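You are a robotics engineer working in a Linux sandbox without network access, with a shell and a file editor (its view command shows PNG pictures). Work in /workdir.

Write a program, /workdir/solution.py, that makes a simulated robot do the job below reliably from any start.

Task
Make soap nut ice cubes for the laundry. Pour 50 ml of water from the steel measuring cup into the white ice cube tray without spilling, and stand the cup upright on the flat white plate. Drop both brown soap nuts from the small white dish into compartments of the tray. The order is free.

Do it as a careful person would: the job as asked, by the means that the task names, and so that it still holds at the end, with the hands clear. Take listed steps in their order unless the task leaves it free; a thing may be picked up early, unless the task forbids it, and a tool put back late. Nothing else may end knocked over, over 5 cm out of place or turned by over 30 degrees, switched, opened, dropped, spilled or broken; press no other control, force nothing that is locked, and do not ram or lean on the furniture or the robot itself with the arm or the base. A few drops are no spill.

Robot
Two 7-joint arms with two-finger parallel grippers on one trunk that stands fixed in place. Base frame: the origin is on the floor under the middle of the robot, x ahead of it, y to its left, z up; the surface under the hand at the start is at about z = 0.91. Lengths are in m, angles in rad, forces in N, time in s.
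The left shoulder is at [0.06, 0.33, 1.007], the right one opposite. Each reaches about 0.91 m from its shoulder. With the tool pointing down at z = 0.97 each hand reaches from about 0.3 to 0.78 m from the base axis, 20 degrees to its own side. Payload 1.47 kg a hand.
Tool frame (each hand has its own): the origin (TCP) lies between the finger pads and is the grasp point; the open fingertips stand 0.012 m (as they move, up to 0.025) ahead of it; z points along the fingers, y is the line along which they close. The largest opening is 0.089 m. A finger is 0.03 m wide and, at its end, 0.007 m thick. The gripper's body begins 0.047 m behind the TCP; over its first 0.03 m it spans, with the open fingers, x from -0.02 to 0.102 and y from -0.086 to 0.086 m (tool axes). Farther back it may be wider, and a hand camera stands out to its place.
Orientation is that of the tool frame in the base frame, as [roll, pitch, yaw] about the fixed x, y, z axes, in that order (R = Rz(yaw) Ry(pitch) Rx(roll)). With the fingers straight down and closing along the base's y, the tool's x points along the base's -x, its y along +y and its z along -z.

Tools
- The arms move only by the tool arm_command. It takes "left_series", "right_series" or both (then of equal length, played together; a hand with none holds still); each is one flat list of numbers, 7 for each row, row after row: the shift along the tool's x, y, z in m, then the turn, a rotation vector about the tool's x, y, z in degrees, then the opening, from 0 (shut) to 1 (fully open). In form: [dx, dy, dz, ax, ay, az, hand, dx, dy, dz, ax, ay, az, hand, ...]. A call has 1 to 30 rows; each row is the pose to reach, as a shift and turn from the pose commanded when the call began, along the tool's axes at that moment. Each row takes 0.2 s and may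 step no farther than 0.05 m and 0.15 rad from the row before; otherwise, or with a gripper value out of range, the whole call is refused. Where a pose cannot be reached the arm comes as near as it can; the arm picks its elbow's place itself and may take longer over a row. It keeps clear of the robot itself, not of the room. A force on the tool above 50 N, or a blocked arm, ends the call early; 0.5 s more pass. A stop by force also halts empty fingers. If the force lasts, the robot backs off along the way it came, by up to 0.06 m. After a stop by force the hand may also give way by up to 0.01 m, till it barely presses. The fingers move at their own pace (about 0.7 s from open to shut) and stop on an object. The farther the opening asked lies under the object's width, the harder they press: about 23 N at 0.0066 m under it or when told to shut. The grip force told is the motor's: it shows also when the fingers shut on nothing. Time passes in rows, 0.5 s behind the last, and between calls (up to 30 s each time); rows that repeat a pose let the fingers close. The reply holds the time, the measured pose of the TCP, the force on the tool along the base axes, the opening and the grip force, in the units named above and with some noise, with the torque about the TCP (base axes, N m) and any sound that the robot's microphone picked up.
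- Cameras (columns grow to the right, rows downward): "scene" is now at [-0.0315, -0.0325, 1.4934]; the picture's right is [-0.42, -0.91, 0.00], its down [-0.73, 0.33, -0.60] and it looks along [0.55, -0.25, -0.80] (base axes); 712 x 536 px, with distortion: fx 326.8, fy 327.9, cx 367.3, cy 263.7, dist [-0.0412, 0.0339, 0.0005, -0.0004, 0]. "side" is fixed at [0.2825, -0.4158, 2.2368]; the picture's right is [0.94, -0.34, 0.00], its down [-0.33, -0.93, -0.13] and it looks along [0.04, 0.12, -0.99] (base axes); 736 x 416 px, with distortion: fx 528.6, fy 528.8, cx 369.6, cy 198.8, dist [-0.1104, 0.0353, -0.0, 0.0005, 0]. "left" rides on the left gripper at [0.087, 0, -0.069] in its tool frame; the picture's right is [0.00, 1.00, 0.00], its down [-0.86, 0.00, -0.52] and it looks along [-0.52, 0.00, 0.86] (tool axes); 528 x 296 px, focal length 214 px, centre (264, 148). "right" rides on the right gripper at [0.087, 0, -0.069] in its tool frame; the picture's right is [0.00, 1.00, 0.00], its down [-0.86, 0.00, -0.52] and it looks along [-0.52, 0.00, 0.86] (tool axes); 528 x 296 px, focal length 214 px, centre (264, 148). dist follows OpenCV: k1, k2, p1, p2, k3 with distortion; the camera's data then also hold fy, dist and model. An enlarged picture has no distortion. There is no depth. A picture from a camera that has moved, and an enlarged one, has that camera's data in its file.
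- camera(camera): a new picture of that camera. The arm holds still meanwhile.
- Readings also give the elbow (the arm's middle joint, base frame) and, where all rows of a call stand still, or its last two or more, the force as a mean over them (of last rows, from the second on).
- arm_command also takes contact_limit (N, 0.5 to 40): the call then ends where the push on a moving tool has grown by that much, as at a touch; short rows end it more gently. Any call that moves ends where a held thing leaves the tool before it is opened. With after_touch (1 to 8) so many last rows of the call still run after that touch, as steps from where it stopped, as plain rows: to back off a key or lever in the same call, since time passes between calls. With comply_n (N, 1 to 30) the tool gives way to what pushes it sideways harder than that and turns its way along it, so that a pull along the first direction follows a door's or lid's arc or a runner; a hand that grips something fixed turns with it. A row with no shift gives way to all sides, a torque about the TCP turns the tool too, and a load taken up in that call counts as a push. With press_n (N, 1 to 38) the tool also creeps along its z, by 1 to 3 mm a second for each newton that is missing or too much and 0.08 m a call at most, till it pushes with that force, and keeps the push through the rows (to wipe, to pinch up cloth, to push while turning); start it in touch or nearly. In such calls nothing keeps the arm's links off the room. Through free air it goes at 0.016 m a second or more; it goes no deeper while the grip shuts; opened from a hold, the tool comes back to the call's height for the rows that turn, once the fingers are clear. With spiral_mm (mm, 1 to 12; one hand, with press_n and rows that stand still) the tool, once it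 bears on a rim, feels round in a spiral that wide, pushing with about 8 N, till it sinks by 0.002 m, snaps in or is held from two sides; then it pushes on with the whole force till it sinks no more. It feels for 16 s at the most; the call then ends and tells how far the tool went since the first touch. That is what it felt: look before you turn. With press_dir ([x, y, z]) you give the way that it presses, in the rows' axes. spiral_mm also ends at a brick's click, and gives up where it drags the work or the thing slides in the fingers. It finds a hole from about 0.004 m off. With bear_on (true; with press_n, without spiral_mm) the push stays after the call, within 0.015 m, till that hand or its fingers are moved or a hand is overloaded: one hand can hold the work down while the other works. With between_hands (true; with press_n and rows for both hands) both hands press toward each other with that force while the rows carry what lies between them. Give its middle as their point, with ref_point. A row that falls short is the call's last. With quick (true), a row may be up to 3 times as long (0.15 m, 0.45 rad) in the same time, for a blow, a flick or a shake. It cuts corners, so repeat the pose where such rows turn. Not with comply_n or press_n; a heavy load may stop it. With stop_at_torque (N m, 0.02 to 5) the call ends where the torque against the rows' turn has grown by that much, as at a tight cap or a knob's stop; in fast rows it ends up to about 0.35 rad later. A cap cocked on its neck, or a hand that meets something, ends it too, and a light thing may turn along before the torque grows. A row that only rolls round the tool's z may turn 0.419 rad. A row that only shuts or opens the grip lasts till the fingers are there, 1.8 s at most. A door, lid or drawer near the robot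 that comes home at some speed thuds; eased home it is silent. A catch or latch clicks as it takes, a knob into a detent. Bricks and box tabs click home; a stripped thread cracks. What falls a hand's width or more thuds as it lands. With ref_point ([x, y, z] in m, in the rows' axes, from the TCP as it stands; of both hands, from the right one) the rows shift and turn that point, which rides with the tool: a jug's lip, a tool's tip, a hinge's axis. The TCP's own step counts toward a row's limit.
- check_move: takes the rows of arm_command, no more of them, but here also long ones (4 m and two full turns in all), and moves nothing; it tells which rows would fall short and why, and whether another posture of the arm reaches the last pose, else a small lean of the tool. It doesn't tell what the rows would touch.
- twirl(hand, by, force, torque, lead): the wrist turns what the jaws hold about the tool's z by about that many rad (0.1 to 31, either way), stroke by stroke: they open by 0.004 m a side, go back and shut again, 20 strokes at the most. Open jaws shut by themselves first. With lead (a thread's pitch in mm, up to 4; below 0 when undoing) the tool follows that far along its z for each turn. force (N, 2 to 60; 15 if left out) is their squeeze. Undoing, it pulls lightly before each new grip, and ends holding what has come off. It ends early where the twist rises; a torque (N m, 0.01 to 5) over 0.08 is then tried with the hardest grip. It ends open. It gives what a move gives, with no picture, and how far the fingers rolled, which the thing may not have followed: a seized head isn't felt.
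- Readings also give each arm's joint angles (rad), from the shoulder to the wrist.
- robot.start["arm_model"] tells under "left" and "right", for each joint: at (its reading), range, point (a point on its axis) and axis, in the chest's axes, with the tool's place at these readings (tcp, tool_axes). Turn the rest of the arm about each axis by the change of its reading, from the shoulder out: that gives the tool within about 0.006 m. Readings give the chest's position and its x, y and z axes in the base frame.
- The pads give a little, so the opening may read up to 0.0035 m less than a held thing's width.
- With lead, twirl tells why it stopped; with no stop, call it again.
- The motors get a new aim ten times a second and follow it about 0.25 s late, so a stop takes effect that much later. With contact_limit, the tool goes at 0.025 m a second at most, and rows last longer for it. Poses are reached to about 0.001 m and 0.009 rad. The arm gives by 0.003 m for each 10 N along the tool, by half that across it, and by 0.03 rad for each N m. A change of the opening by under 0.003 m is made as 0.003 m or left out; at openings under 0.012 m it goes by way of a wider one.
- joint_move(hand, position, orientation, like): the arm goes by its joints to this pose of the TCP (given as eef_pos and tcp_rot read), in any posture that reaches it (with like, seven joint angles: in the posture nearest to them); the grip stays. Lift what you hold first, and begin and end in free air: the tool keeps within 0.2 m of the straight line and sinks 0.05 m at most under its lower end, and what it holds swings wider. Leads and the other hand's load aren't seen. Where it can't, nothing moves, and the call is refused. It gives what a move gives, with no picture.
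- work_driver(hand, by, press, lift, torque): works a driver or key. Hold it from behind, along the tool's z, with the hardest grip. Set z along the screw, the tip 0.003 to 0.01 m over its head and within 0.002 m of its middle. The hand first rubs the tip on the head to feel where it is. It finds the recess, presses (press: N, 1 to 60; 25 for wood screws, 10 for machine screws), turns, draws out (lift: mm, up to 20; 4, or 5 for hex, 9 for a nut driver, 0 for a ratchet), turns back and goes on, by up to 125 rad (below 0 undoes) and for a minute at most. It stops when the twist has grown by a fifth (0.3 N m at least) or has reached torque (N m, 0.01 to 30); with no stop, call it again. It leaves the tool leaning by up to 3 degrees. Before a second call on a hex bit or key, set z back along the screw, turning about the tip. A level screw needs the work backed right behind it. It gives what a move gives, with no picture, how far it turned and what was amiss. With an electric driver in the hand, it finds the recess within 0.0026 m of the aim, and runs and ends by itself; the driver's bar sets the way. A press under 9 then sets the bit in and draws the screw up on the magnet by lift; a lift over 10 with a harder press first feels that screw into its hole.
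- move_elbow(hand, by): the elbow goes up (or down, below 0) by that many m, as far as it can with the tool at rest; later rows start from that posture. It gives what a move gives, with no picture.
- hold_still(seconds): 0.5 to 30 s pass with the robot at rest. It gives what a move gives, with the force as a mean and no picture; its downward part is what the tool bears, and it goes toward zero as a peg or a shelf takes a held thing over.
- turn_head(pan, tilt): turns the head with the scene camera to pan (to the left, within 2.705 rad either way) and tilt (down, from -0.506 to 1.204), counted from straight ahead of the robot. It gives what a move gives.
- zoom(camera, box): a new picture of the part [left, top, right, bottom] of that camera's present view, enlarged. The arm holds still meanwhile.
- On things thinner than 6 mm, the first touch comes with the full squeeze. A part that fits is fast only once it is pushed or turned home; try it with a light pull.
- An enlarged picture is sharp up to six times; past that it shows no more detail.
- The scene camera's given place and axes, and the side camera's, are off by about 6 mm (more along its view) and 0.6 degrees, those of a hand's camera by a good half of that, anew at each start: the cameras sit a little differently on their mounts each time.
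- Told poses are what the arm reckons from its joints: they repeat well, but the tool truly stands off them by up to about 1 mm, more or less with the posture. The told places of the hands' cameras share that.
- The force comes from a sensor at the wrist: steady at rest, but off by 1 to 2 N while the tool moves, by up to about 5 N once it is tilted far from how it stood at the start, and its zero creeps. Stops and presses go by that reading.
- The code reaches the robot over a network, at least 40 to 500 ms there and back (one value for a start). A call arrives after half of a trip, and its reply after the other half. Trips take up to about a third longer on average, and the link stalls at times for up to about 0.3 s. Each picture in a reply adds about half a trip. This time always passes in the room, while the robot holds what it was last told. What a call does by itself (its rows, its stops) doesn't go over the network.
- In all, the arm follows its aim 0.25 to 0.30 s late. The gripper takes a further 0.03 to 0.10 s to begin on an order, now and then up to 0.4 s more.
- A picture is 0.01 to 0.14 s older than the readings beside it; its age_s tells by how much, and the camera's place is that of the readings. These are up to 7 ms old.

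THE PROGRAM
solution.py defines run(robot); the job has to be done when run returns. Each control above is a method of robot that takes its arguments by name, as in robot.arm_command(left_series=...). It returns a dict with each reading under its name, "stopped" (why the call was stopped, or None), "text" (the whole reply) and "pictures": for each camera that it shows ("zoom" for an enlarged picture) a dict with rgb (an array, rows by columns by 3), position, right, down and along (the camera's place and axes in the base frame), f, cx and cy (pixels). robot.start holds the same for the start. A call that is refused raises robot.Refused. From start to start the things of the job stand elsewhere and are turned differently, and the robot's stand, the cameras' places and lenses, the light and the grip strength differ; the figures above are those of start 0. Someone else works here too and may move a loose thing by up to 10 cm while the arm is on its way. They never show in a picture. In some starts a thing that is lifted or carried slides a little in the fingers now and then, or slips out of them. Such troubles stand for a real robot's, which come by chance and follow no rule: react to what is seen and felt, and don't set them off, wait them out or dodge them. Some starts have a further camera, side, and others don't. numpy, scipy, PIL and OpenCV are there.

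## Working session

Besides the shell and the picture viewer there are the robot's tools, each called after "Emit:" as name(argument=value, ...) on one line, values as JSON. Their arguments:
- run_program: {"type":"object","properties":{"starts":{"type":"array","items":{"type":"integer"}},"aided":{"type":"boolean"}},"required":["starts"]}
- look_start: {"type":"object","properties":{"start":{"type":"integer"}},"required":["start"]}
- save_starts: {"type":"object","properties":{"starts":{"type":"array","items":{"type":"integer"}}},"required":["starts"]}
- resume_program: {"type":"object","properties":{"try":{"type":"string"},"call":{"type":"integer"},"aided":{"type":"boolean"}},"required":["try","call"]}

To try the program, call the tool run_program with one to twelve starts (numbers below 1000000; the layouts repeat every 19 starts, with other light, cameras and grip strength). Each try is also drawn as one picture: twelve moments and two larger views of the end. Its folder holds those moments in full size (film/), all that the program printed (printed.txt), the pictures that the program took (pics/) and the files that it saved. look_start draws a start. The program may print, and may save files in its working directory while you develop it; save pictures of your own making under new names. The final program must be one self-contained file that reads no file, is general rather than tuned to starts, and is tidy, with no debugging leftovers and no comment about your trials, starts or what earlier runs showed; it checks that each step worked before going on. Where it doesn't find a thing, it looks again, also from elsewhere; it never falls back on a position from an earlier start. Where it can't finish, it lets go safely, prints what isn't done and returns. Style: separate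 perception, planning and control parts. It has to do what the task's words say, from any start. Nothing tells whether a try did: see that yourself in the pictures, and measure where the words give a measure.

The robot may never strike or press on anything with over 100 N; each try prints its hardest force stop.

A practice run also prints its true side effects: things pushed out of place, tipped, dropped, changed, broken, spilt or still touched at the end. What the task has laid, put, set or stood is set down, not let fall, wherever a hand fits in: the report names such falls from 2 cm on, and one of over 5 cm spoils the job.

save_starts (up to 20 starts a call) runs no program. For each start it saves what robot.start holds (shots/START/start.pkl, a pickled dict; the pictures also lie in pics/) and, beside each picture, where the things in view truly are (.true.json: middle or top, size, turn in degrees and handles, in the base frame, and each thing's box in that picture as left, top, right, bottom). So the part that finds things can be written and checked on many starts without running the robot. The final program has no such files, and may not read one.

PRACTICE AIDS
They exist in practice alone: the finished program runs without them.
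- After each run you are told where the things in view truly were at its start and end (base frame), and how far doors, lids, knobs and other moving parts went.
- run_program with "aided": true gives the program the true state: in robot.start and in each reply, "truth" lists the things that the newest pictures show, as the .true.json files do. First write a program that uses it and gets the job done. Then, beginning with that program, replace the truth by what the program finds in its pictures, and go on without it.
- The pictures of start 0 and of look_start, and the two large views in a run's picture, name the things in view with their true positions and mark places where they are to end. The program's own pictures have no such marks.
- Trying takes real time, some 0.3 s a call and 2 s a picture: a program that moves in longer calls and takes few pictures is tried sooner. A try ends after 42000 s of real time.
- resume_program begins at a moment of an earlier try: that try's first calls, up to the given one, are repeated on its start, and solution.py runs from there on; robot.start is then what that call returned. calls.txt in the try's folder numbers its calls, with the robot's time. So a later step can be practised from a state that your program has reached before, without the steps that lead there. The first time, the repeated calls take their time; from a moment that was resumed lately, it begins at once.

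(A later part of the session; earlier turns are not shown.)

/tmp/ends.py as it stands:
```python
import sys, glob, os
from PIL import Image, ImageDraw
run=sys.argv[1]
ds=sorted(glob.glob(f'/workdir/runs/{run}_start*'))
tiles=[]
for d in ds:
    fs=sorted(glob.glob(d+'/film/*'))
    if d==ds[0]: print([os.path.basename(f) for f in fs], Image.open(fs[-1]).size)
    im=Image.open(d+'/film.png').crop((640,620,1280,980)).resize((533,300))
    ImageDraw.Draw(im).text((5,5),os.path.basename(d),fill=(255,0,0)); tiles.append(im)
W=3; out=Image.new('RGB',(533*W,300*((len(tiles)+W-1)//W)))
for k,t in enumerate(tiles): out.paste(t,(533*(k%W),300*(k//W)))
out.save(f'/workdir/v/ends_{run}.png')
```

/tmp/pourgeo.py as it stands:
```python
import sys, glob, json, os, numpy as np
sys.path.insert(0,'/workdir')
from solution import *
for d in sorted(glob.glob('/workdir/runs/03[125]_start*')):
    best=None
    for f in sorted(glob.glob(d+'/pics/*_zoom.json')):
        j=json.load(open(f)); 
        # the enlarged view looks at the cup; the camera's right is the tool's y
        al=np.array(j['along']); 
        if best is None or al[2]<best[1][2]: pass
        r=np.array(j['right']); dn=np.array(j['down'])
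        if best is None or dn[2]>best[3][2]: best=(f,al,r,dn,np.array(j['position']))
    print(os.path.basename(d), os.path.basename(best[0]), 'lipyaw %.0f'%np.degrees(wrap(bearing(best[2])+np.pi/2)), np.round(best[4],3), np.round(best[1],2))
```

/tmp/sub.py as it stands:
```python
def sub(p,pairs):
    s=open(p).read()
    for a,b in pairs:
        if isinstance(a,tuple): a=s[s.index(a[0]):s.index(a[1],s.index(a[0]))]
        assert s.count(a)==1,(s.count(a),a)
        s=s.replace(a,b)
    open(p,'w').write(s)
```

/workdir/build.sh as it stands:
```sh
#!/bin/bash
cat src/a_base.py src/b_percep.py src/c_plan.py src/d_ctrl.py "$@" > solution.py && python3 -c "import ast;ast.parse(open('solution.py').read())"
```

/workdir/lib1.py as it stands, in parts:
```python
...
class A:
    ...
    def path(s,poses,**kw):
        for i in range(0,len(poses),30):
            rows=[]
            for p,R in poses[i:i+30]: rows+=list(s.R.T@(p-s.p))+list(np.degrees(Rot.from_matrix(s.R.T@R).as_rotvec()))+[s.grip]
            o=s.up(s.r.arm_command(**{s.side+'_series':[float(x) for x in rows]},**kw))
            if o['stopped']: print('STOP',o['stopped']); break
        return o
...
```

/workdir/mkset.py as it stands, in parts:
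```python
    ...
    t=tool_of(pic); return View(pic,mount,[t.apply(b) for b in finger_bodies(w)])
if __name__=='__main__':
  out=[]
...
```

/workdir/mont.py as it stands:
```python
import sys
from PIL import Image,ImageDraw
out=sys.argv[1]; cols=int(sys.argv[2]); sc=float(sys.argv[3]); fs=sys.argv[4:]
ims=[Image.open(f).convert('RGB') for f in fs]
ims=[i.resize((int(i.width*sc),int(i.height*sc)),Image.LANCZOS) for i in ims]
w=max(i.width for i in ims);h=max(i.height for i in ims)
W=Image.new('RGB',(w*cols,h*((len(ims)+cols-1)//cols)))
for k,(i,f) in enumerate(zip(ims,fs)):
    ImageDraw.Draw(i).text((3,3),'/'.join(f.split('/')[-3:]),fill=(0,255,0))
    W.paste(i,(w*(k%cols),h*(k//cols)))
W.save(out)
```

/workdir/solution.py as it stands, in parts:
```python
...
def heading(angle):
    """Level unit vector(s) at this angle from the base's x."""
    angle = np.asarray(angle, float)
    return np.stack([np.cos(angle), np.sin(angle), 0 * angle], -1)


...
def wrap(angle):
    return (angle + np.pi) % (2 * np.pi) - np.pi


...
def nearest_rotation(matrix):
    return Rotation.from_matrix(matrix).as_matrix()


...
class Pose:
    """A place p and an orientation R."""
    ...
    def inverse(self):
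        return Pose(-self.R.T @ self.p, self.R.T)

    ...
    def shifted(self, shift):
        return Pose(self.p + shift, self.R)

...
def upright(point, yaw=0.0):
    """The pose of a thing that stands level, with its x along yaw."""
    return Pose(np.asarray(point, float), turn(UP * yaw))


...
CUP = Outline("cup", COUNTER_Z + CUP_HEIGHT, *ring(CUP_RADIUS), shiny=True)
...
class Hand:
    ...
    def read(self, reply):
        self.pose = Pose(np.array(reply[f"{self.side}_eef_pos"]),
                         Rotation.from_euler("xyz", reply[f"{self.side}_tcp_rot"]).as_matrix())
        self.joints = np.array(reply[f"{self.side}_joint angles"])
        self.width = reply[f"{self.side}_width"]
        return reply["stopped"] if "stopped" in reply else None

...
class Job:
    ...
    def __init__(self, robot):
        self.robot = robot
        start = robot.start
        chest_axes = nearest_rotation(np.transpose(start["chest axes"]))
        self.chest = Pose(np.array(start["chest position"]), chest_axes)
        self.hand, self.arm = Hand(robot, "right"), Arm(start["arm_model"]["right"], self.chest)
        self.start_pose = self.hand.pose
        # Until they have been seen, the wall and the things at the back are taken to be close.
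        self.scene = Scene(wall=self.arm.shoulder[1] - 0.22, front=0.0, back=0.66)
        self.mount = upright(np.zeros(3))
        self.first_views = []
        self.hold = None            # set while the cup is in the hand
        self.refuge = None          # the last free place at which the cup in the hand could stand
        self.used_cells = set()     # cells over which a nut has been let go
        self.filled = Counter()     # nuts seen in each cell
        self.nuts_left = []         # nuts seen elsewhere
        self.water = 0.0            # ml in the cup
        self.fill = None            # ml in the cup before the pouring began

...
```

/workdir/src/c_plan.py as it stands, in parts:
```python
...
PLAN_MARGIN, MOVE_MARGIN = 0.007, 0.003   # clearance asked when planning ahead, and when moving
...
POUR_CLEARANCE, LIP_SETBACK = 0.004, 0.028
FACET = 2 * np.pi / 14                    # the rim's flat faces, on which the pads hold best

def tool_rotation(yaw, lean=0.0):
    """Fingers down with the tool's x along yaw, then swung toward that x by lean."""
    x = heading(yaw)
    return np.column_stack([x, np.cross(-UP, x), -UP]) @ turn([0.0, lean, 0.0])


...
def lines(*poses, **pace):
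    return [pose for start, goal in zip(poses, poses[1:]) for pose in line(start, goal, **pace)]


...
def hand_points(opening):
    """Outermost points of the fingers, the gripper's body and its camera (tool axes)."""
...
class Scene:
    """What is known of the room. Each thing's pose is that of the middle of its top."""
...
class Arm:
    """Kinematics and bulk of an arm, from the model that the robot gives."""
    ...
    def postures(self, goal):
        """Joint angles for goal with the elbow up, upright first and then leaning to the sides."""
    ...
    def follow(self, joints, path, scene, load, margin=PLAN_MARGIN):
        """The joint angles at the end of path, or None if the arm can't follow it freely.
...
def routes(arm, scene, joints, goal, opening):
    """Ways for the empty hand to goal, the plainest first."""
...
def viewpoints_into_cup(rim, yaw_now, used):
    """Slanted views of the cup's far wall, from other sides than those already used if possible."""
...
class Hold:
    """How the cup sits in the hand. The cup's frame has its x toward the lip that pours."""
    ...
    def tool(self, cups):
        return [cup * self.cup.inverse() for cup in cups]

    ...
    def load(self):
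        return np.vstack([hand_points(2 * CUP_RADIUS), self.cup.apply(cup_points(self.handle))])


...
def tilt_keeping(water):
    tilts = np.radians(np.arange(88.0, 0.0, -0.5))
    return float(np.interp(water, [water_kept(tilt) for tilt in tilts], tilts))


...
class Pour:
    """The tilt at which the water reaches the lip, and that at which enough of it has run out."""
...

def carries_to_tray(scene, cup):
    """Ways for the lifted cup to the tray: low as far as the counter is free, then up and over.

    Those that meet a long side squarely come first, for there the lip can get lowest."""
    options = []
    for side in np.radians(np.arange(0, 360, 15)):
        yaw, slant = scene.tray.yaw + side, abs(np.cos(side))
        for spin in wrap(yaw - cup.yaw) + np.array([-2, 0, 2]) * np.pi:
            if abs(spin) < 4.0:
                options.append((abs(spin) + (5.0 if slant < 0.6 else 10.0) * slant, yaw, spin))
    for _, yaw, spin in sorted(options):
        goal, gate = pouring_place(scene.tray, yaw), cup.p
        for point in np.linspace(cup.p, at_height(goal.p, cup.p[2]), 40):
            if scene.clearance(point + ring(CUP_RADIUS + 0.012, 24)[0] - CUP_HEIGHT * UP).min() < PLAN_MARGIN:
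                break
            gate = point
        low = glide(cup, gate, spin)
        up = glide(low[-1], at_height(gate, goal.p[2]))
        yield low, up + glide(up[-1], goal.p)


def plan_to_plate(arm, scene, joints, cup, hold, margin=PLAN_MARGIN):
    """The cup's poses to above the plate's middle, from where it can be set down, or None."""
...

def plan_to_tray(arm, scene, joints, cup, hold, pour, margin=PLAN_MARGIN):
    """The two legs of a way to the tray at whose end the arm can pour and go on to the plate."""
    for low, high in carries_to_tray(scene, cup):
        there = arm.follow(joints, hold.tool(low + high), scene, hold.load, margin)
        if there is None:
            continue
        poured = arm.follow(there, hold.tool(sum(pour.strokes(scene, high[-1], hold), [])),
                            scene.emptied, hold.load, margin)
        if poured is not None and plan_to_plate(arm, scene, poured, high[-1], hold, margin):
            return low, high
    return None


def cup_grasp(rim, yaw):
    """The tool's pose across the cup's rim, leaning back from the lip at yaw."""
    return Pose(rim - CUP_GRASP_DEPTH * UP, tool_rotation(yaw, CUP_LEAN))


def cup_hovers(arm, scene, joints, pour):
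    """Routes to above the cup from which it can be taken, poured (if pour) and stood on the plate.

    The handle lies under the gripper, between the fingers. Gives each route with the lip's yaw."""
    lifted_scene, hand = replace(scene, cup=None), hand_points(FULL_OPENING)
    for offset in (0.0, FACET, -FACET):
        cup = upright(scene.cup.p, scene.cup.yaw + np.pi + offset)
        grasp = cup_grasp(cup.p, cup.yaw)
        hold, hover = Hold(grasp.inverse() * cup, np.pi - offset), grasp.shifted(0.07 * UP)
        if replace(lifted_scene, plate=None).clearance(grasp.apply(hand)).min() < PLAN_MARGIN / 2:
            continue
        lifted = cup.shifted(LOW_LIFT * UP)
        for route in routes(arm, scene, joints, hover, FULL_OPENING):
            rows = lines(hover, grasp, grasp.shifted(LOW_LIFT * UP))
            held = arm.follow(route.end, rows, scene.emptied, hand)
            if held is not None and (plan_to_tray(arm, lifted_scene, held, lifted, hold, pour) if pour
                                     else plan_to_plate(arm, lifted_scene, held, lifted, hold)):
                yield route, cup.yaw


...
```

```bash
cd /workdir && cmp solution.py sol_037.py && echo same; python /tmp/ends.py 039 >/dev/null; python - <<'EOF'
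from PIL import Image
im=Image.open('/workdir/v/ends_039.png'); im.resize((1200,900)).save('/workdir/v/ends_039.png')
EOF
sed -i 's/03\[125\]/039/' /tmp/pourgeo.py; python /tmp/pourgeo.py; python mont.py v/p1113.png 3 0.8 $(ls runs/039_start1113/pics/*.png | tail -7 | sed 6d)
```

```text
same
039_start1102 102_zoom.json lipyaw 15 [ 0.399 -0.187  1.001] [-0.85 -0.24 -0.46]
039_start1105 107_zoom.json lipyaw -142 [ 0.312 -0.25   0.993] [ 0.73  0.56 -0.38]
039_start1106 101_zoom.json lipyaw 1 [ 0.419 -0.257  0.997] [-0.91 -0.01 -0.42]
039_start1108 091_zoom.json lipyaw 2 [ 0.419 -0.209  1.003] [-0.87 -0.02 -0.49]
039_start1111 088_zoom.json lipyaw 9 [0.426 0.008 1.004] [-0.87 -0.13 -0.48]
039_start1112 108_zoom.json lipyaw 8 [ 0.43 -0.2   0.99] [-0.92 -0.13 -0.38]
039_start1113 083_zoom.json lipyaw -32 [ 0.338 -0.258  1.012] [-0.73  0.46 -0.51]
039_start1116 083_zoom.json lipyaw -15 [ 0.378 -0.259  1.006] [-0.83  0.23 -0.51]
039_start1117 088_zoom.json lipyaw -0 [ 0.499 -0.201  0.996] [-0.9   0.   -0.43]
039_start1119 106_zoom.json lipyaw 6 [ 0.4   -0.26   0.998] [-0.9  -0.1  -0.43]
039_start1120 088_zoom.json lipyaw -39 [ 0.377 -0.137  1.014] [-0.67  0.54 -0.52]
039_start1161 086_zoom.json lipyaw -170 [ 0.257 -0.268  0.996] [ 0.89  0.16 -0.43]
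```

View /workdir/v/ends_039.png

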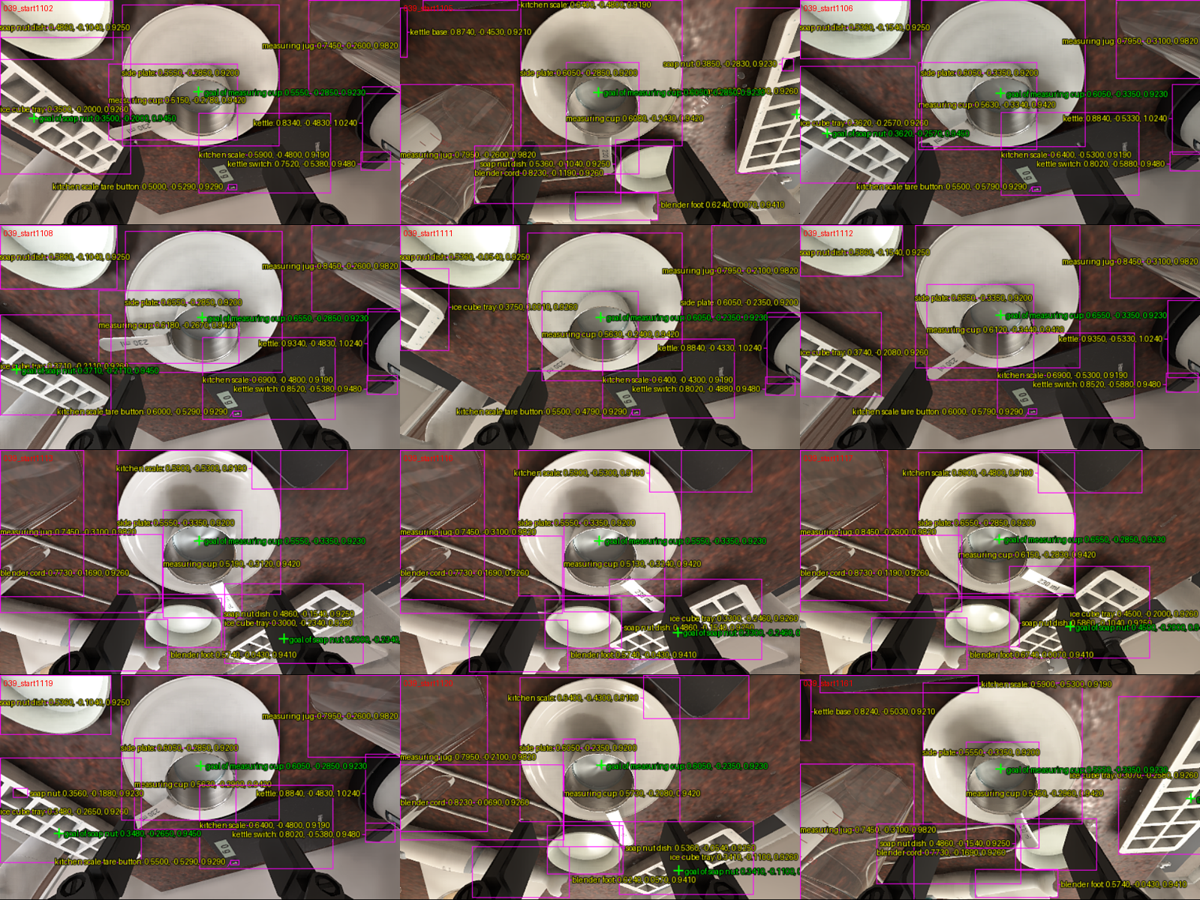

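View /workdir/v/p1113.png

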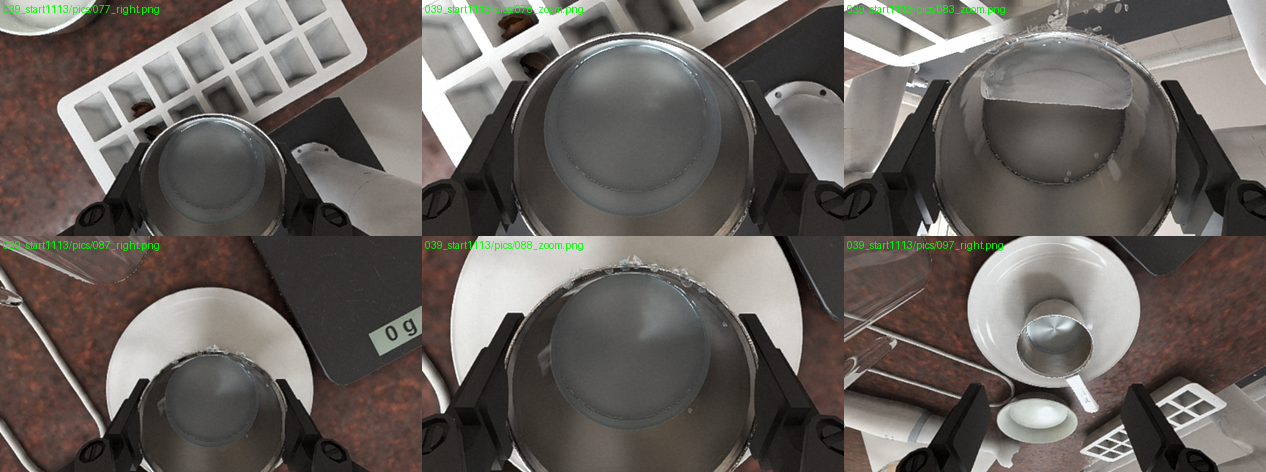

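```bash
cd /workdir && rm -rf src_v4 && cp -r src src_v4 && cat > /tmp/ed.py <<'EOF'
exec(open('/tmp/sub.py').read())
sub('/workdir/src/c_plan.py', [
('''FACET = 2 * np.pi / 14 ''', '''SLANTS = np.radians([20, 35, 95])         # limits for a pour's angle off square to the tray, the best first
FACET = 2 * np.pi / 14 '''),
('''def carries_to_tray(scene, cup):''', '''def carries_to_tray(scene, cup, most_slant):'''),
('''        yaw, slant = scene.tray.yaw + side, abs(np.cos(side))
''', '''        yaw, slant = scene.tray.yaw + side, np.arcsin(abs(np.cos(side)))
'''),
('''            if abs(spin) < 4.0:
                options.append((abs(spin) + (5.0 if slant < 0.6 else 10.0) * slant, yaw, spin))
    for _, yaw, spin in sorted(options):
''', '''            if abs(spin) < 4.0 and slant < most_slant:
                options.append((np.searchsorted(SLANTS, slant), abs(spin) + 5.0 * slant, yaw, spin))
    for *_, yaw, spin in sorted(options):
'''),
('''def plan_to_tray(arm, scene, joints, cup, hold, pour, margin=PLAN_MARGIN):''',
 '''def plan_to_tray(arm, scene, joints, cup, hold, pour, margin=PLAN_MARGIN, most_slant=SLANTS[-1]):'''),
('''in carries_to_tray(scene, cup):''', '''in carries_to_tray(scene, cup, most_slant):'''),
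('''    for offset in (0.0, FACET, -FACET):
''', '''    for slant, offset in product(SLANTS if pour else SLANTS[-1:], (0.0, FACET, -FACET)):
'''),
('''            if held is not None and (plan_to_tray(arm, lifted_scene, held, lifted, hold, pour) if pour
                                     else plan_to_plate(arm, lifted_scene, held, lifted, hold)):
                yield route, cup.yaw
''', '''            if held is None:
                continue
            if (plan_to_tray(arm, lifted_scene, held, lifted, hold, pour, most_slant=slant) if pour
                    else plan_to_plate(arm, lifted_scene, held, lifted, hold)):
                yield route, cup.yaw
''')])
EOF
python /tmp/ed.py && ./build.sh && awk 'length>110' solution.py | wc -l; cp solution.py sol_040.py
cat > /tmp/hov.py <<'EOF'
import sys, pickle, time, numpy as np
from multiprocessing import Pool
sys.path.insert(0,'/workdir')
import sol_037 as O, sol_040 as N
st = pickle.load(open('/workdir/shots/0/start.pkl','rb'))
L={2:((0.349,-0.546,-128),(0.307,-0.258,86),(0.555,-0.335)),11:((0.303,-0.449,171),(0.299,-0.233,-93),(0.555,-0.335)),18:((0.41,-0.393,93),(0.341,-0.11,-99),(0.605,-0.235)),
 3:((0.339,-0.554,16),(0.353,-0.219,-82),(0.605,-0.285)),1:((0.345,-0.51,174),(0.312,-0.244,-98),(0.555,-0.285)),14:((0.326,-0.551,171),(0.33,-0.246,-105),(0.555,-0.335)),
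 9:((0.342,-0.263,-148),(0.375,0.001,99),(0.605,-0.235)),15:((0.42,-0.437,-129),(0.45,-0.2,-90),(0.655,-0.285)),5:((0.343,-0.522,-163),(0.35,-0.2,-90),(0.555,-0.285)),
 6:((0.437,-0.528,-7),(0.371,-0.211,-89),(0.655,-0.285)),12:((0.322,-0.444,-107),(0.4,-0.15,-90),(0.605,-0.235)),8:((0.353,-0.511,-41),(0.4,-0.25,-90),(0.605,-0.335))}
def one(k):
    (cx,cy,cyaw),(tx,ty,tyaw),(px,py)=L[k]; out=f'L{k}:'
    for M in (O,N):
        chest = M.Pose(np.array(st["chest position"]), M.nearest_rotation(np.transpose(st["chest axes"])))
        arm = M.Arm(st["arm_model"]["right"], chest)
        c=np.array([cx,cy,M.CUP.top])-0.0435*M.heading(np.radians(cyaw))
        sc=M.Scene(py-0.327, px-0.31, px+0.114, M.upright([tx,ty,M.TRAY_TOP],np.radians(tyaw)), M.upright([px-0.069,py+0.181,M.DISH_TOP]), M.upright([px,py,M.PLATE_TOP]), M.upright(c,np.radians(cyaw)))
        q=next(arm.postures(M.Pose(np.array([0.4,-0.3,1.12]),M.tool_rotation(0.0))))
        q=next(r for g in M.viewpoints_into_cup(c,0.7,[]) for r in M.routes(arm,sc,q,g,M.FULL_OPENING)).end
        pour=M.Pour(M.tilt_keeping(95),M.tilt_keeping(45/M.HELD_BACK)); t=time.time()
        r=next(M.cup_hovers(arm,sc,q,pour),None); t=time.time()-t
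        if r is None: out+=f' | slide {t:.1f}s'; continue
        cup=M.upright(c,r[1]); g=M.cup_grasp(c,r[1]); hold=M.Hold(g.inverse()*cup,sc.cup.yaw-r[1])
        held=arm.follow(r[0].end,M.lines(g.shifted(.07*M.UP),g,g.shifted(M.LOW_LIFT*M.UP)),sc.emptied,M.hand_points(M.FULL_OPENING))
        s2=M.replace(sc,cup=None)
        low,high=M.plan_to_tray(arm,s2,held,cup.shifted(M.LOW_LIFT*M.UP),hold,pour,M.MOVE_MARGIN)
        there=arm.follow(held,hold.tool(low+high),s2,hold.load,M.MOVE_MARGIN)
        out+=f' | side {np.degrees(M.wrap(high[-1].yaw-sc.tray.yaw)):.0f} off {np.degrees(M.wrap(r[1]-sc.cup.yaw-np.pi)):.0f} rows {len(low)} q {np.round(there,1).tolist()} {t:.1f}s'
    return out
if __name__=='__main__':
    with Pool(2) as p: print('\n'.join(p.map(one,list(L))))
EOF
OMP_NUM_THREADS=1 python /tmp/hov.py
```

```text
0
L2: | side -120 off -26 rows 14 q [-0.0, -1.5, 0.8, 2.8, 0.4, 1.4, 0.8] 0.2s | side 90 off -26 rows 43 q [-1.5, -0.7, 1.3, 2.0, 0.5, 1.9, 2.8] 0.2s
L11: | side 75 off 0 rows 4 q [0.2, -1.6, 0.6, 2.9, 0.3, 1.4, 0.7] 0.2s | side 75 off 0 rows 4 q [0.2, -1.6, 0.6, 2.9, 0.3, 1.4, 0.7] 0.2s
L18: | side 90 off 0 rows 18 q [0.5, -0.9, 0.5, 2.7, -0.1, 1.0, 1.1] 0.1s | side 90 off 0 rows 18 q [0.5, -0.9, 0.5, 2.7, -0.1, 1.0, 1.1] 0.1s
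L3: | slide 0.0s | slide 0.0s
L1: | side 75 off -0 rows 6 q [0.1, -1.5, 0.7, 2.9, 0.3, 1.3, 0.7] 0.1s | side 75 off -0 rows 6 q [0.1, -1.5, 0.7, 2.9, 0.3, 1.3, 0.7] 0.1s
L14: | side 90 off 0 rows 7 q [0.1, -1.5, 0.6, 2.9, 0.3, 1.2, 0.5] 0.1s | side 90 off 0 rows 7 q [0.1, -1.5, 0.6, 2.9, 0.3, 1.2, 0.5] 0.1s
L9: | side -90 off 0 rows 7 q [0.1, -0.7, 0.9, 2.6, 0.3, 0.7, 0.6] 0.1s | side -90 off 0 rows 7 q [0.1, -0.7, 0.9, 2.6, 0.3, 0.7, 0.6] 0.1s
L15: | side 90 off 0 rows 12 q [-0.0, -0.9, 0.5, 2.8, 0.3, 0.7, 0.2] 0.1s | side 90 off 0 rows 12 q [-0.0, -0.9, 0.5, 2.8, 0.3, 0.7, 0.2] 0.1s
L5: | side 90 off -26 rows 7 q [0.3, -1.4, 0.5, 3.0, 0.3, 1.1, 0.4] 0.1s | side 90 off -26 rows 7 q [0.3, -1.4, 0.5, 3.0, 0.3, 1.1, 0.4] 0.1s
L6: | side 75 off 26 rows 31 q [0.6, -1.0, 0.2, 2.9, -0.3, 1.0, 1.1] 0.2s | side 75 off 26 rows 31 q [0.6, -1.0, 0.2, 2.9, -0.3, 1.0, 1.1] 0.2s
L12: | side 90 off -26 rows 12 q [-0.3, -1.4, 0.9, 2.7, 0.9, 1.1, -0.0] 0.1s | side 90 off -26 rows 12 q [-0.3, -1.4, 0.9, 2.7, 0.9, 1.1, -0.0] 0.1s
L8: | slide 0.1s | slide 0.3s
```

```bash
cd /workdir && ls && cmp solution.py sol_040.py && wc -l solution.py && diff sol_037.py sol_040.py
```

```text
build.sh
dev.py
exp2.py
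exp3.py
exp4.py
held.pkl
lib0.py
lib1.py
mk2.sh
mk3.sh
mkexp.sh
mkheld.py
mkres.sh
mkset.py
mkstate.py
mont.py
pics
runs
shots
sol_024.py
sol_025.py
sol_031.py
sol_032.py
sol_034.py
sol_037.py
sol_040.py
solution.py
src
src_v1
src_v2
src_v3
src_v4
start0
v
vis.py
1737 solution.py
588a589
> SLANTS = np.radians([20, 35, 95])         # limits for a pour's angle off square to the tray, the best first
985c986
< def carries_to_tray(scene, cup):
---
> def carries_to_tray(scene, cup, most_slant):
991c992
<         yaw, slant = scene.tray.yaw + side, abs(np.cos(side))
---
>         yaw, slant = scene.tray.yaw + side, np.arcsin(abs(np.cos(side)))
993,995c994,996
<             if abs(spin) < 4.0:
<                 options.append((abs(spin) + (5.0 if slant < 0.6 else 10.0) * slant, yaw, spin))
<     for _, yaw, spin in sorted(options):
---
>             if abs(spin) < 4.0 and slant < most_slant:
>                 options.append((np.searchsorted(SLANTS, slant), abs(spin) + 5.0 * slant, yaw, spin))
>     for *_, yaw, spin in sorted(options):
1018c1019
< def plan_to_tray(arm, scene, joints, cup, hold, pour, margin=PLAN_MARGIN):
---
> def plan_to_tray(arm, scene, joints, cup, hold, pour, margin=PLAN_MARGIN, most_slant=SLANTS[-1]):
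1020c1021
<     for low, high in carries_to_tray(scene, cup):
---
>     for low, high in carries_to_tray(scene, cup, most_slant):
1041c1042
<     for offset in (0.0, FACET, -FACET):
---
>     for slant, offset in product(SLANTS if pour else SLANTS[-1:], (0.0, FACET, -FACET)):
1051,1052c1052,1055
<             if held is not None and (plan_to_tray(arm, lifted_scene, held, lifted, hold, pour) if pour
<                                      else plan_to_plate(arm, lifted_scene, held, lifted, hold)):
---
>             if held is None:
>                 continue
>             if (plan_to_tray(arm, lifted_scene, held, lifted, hold, pour, most_slant=slant) if pour
>                     else plan_to_plate(arm, lifted_scene, held, lifted, hold)):
```

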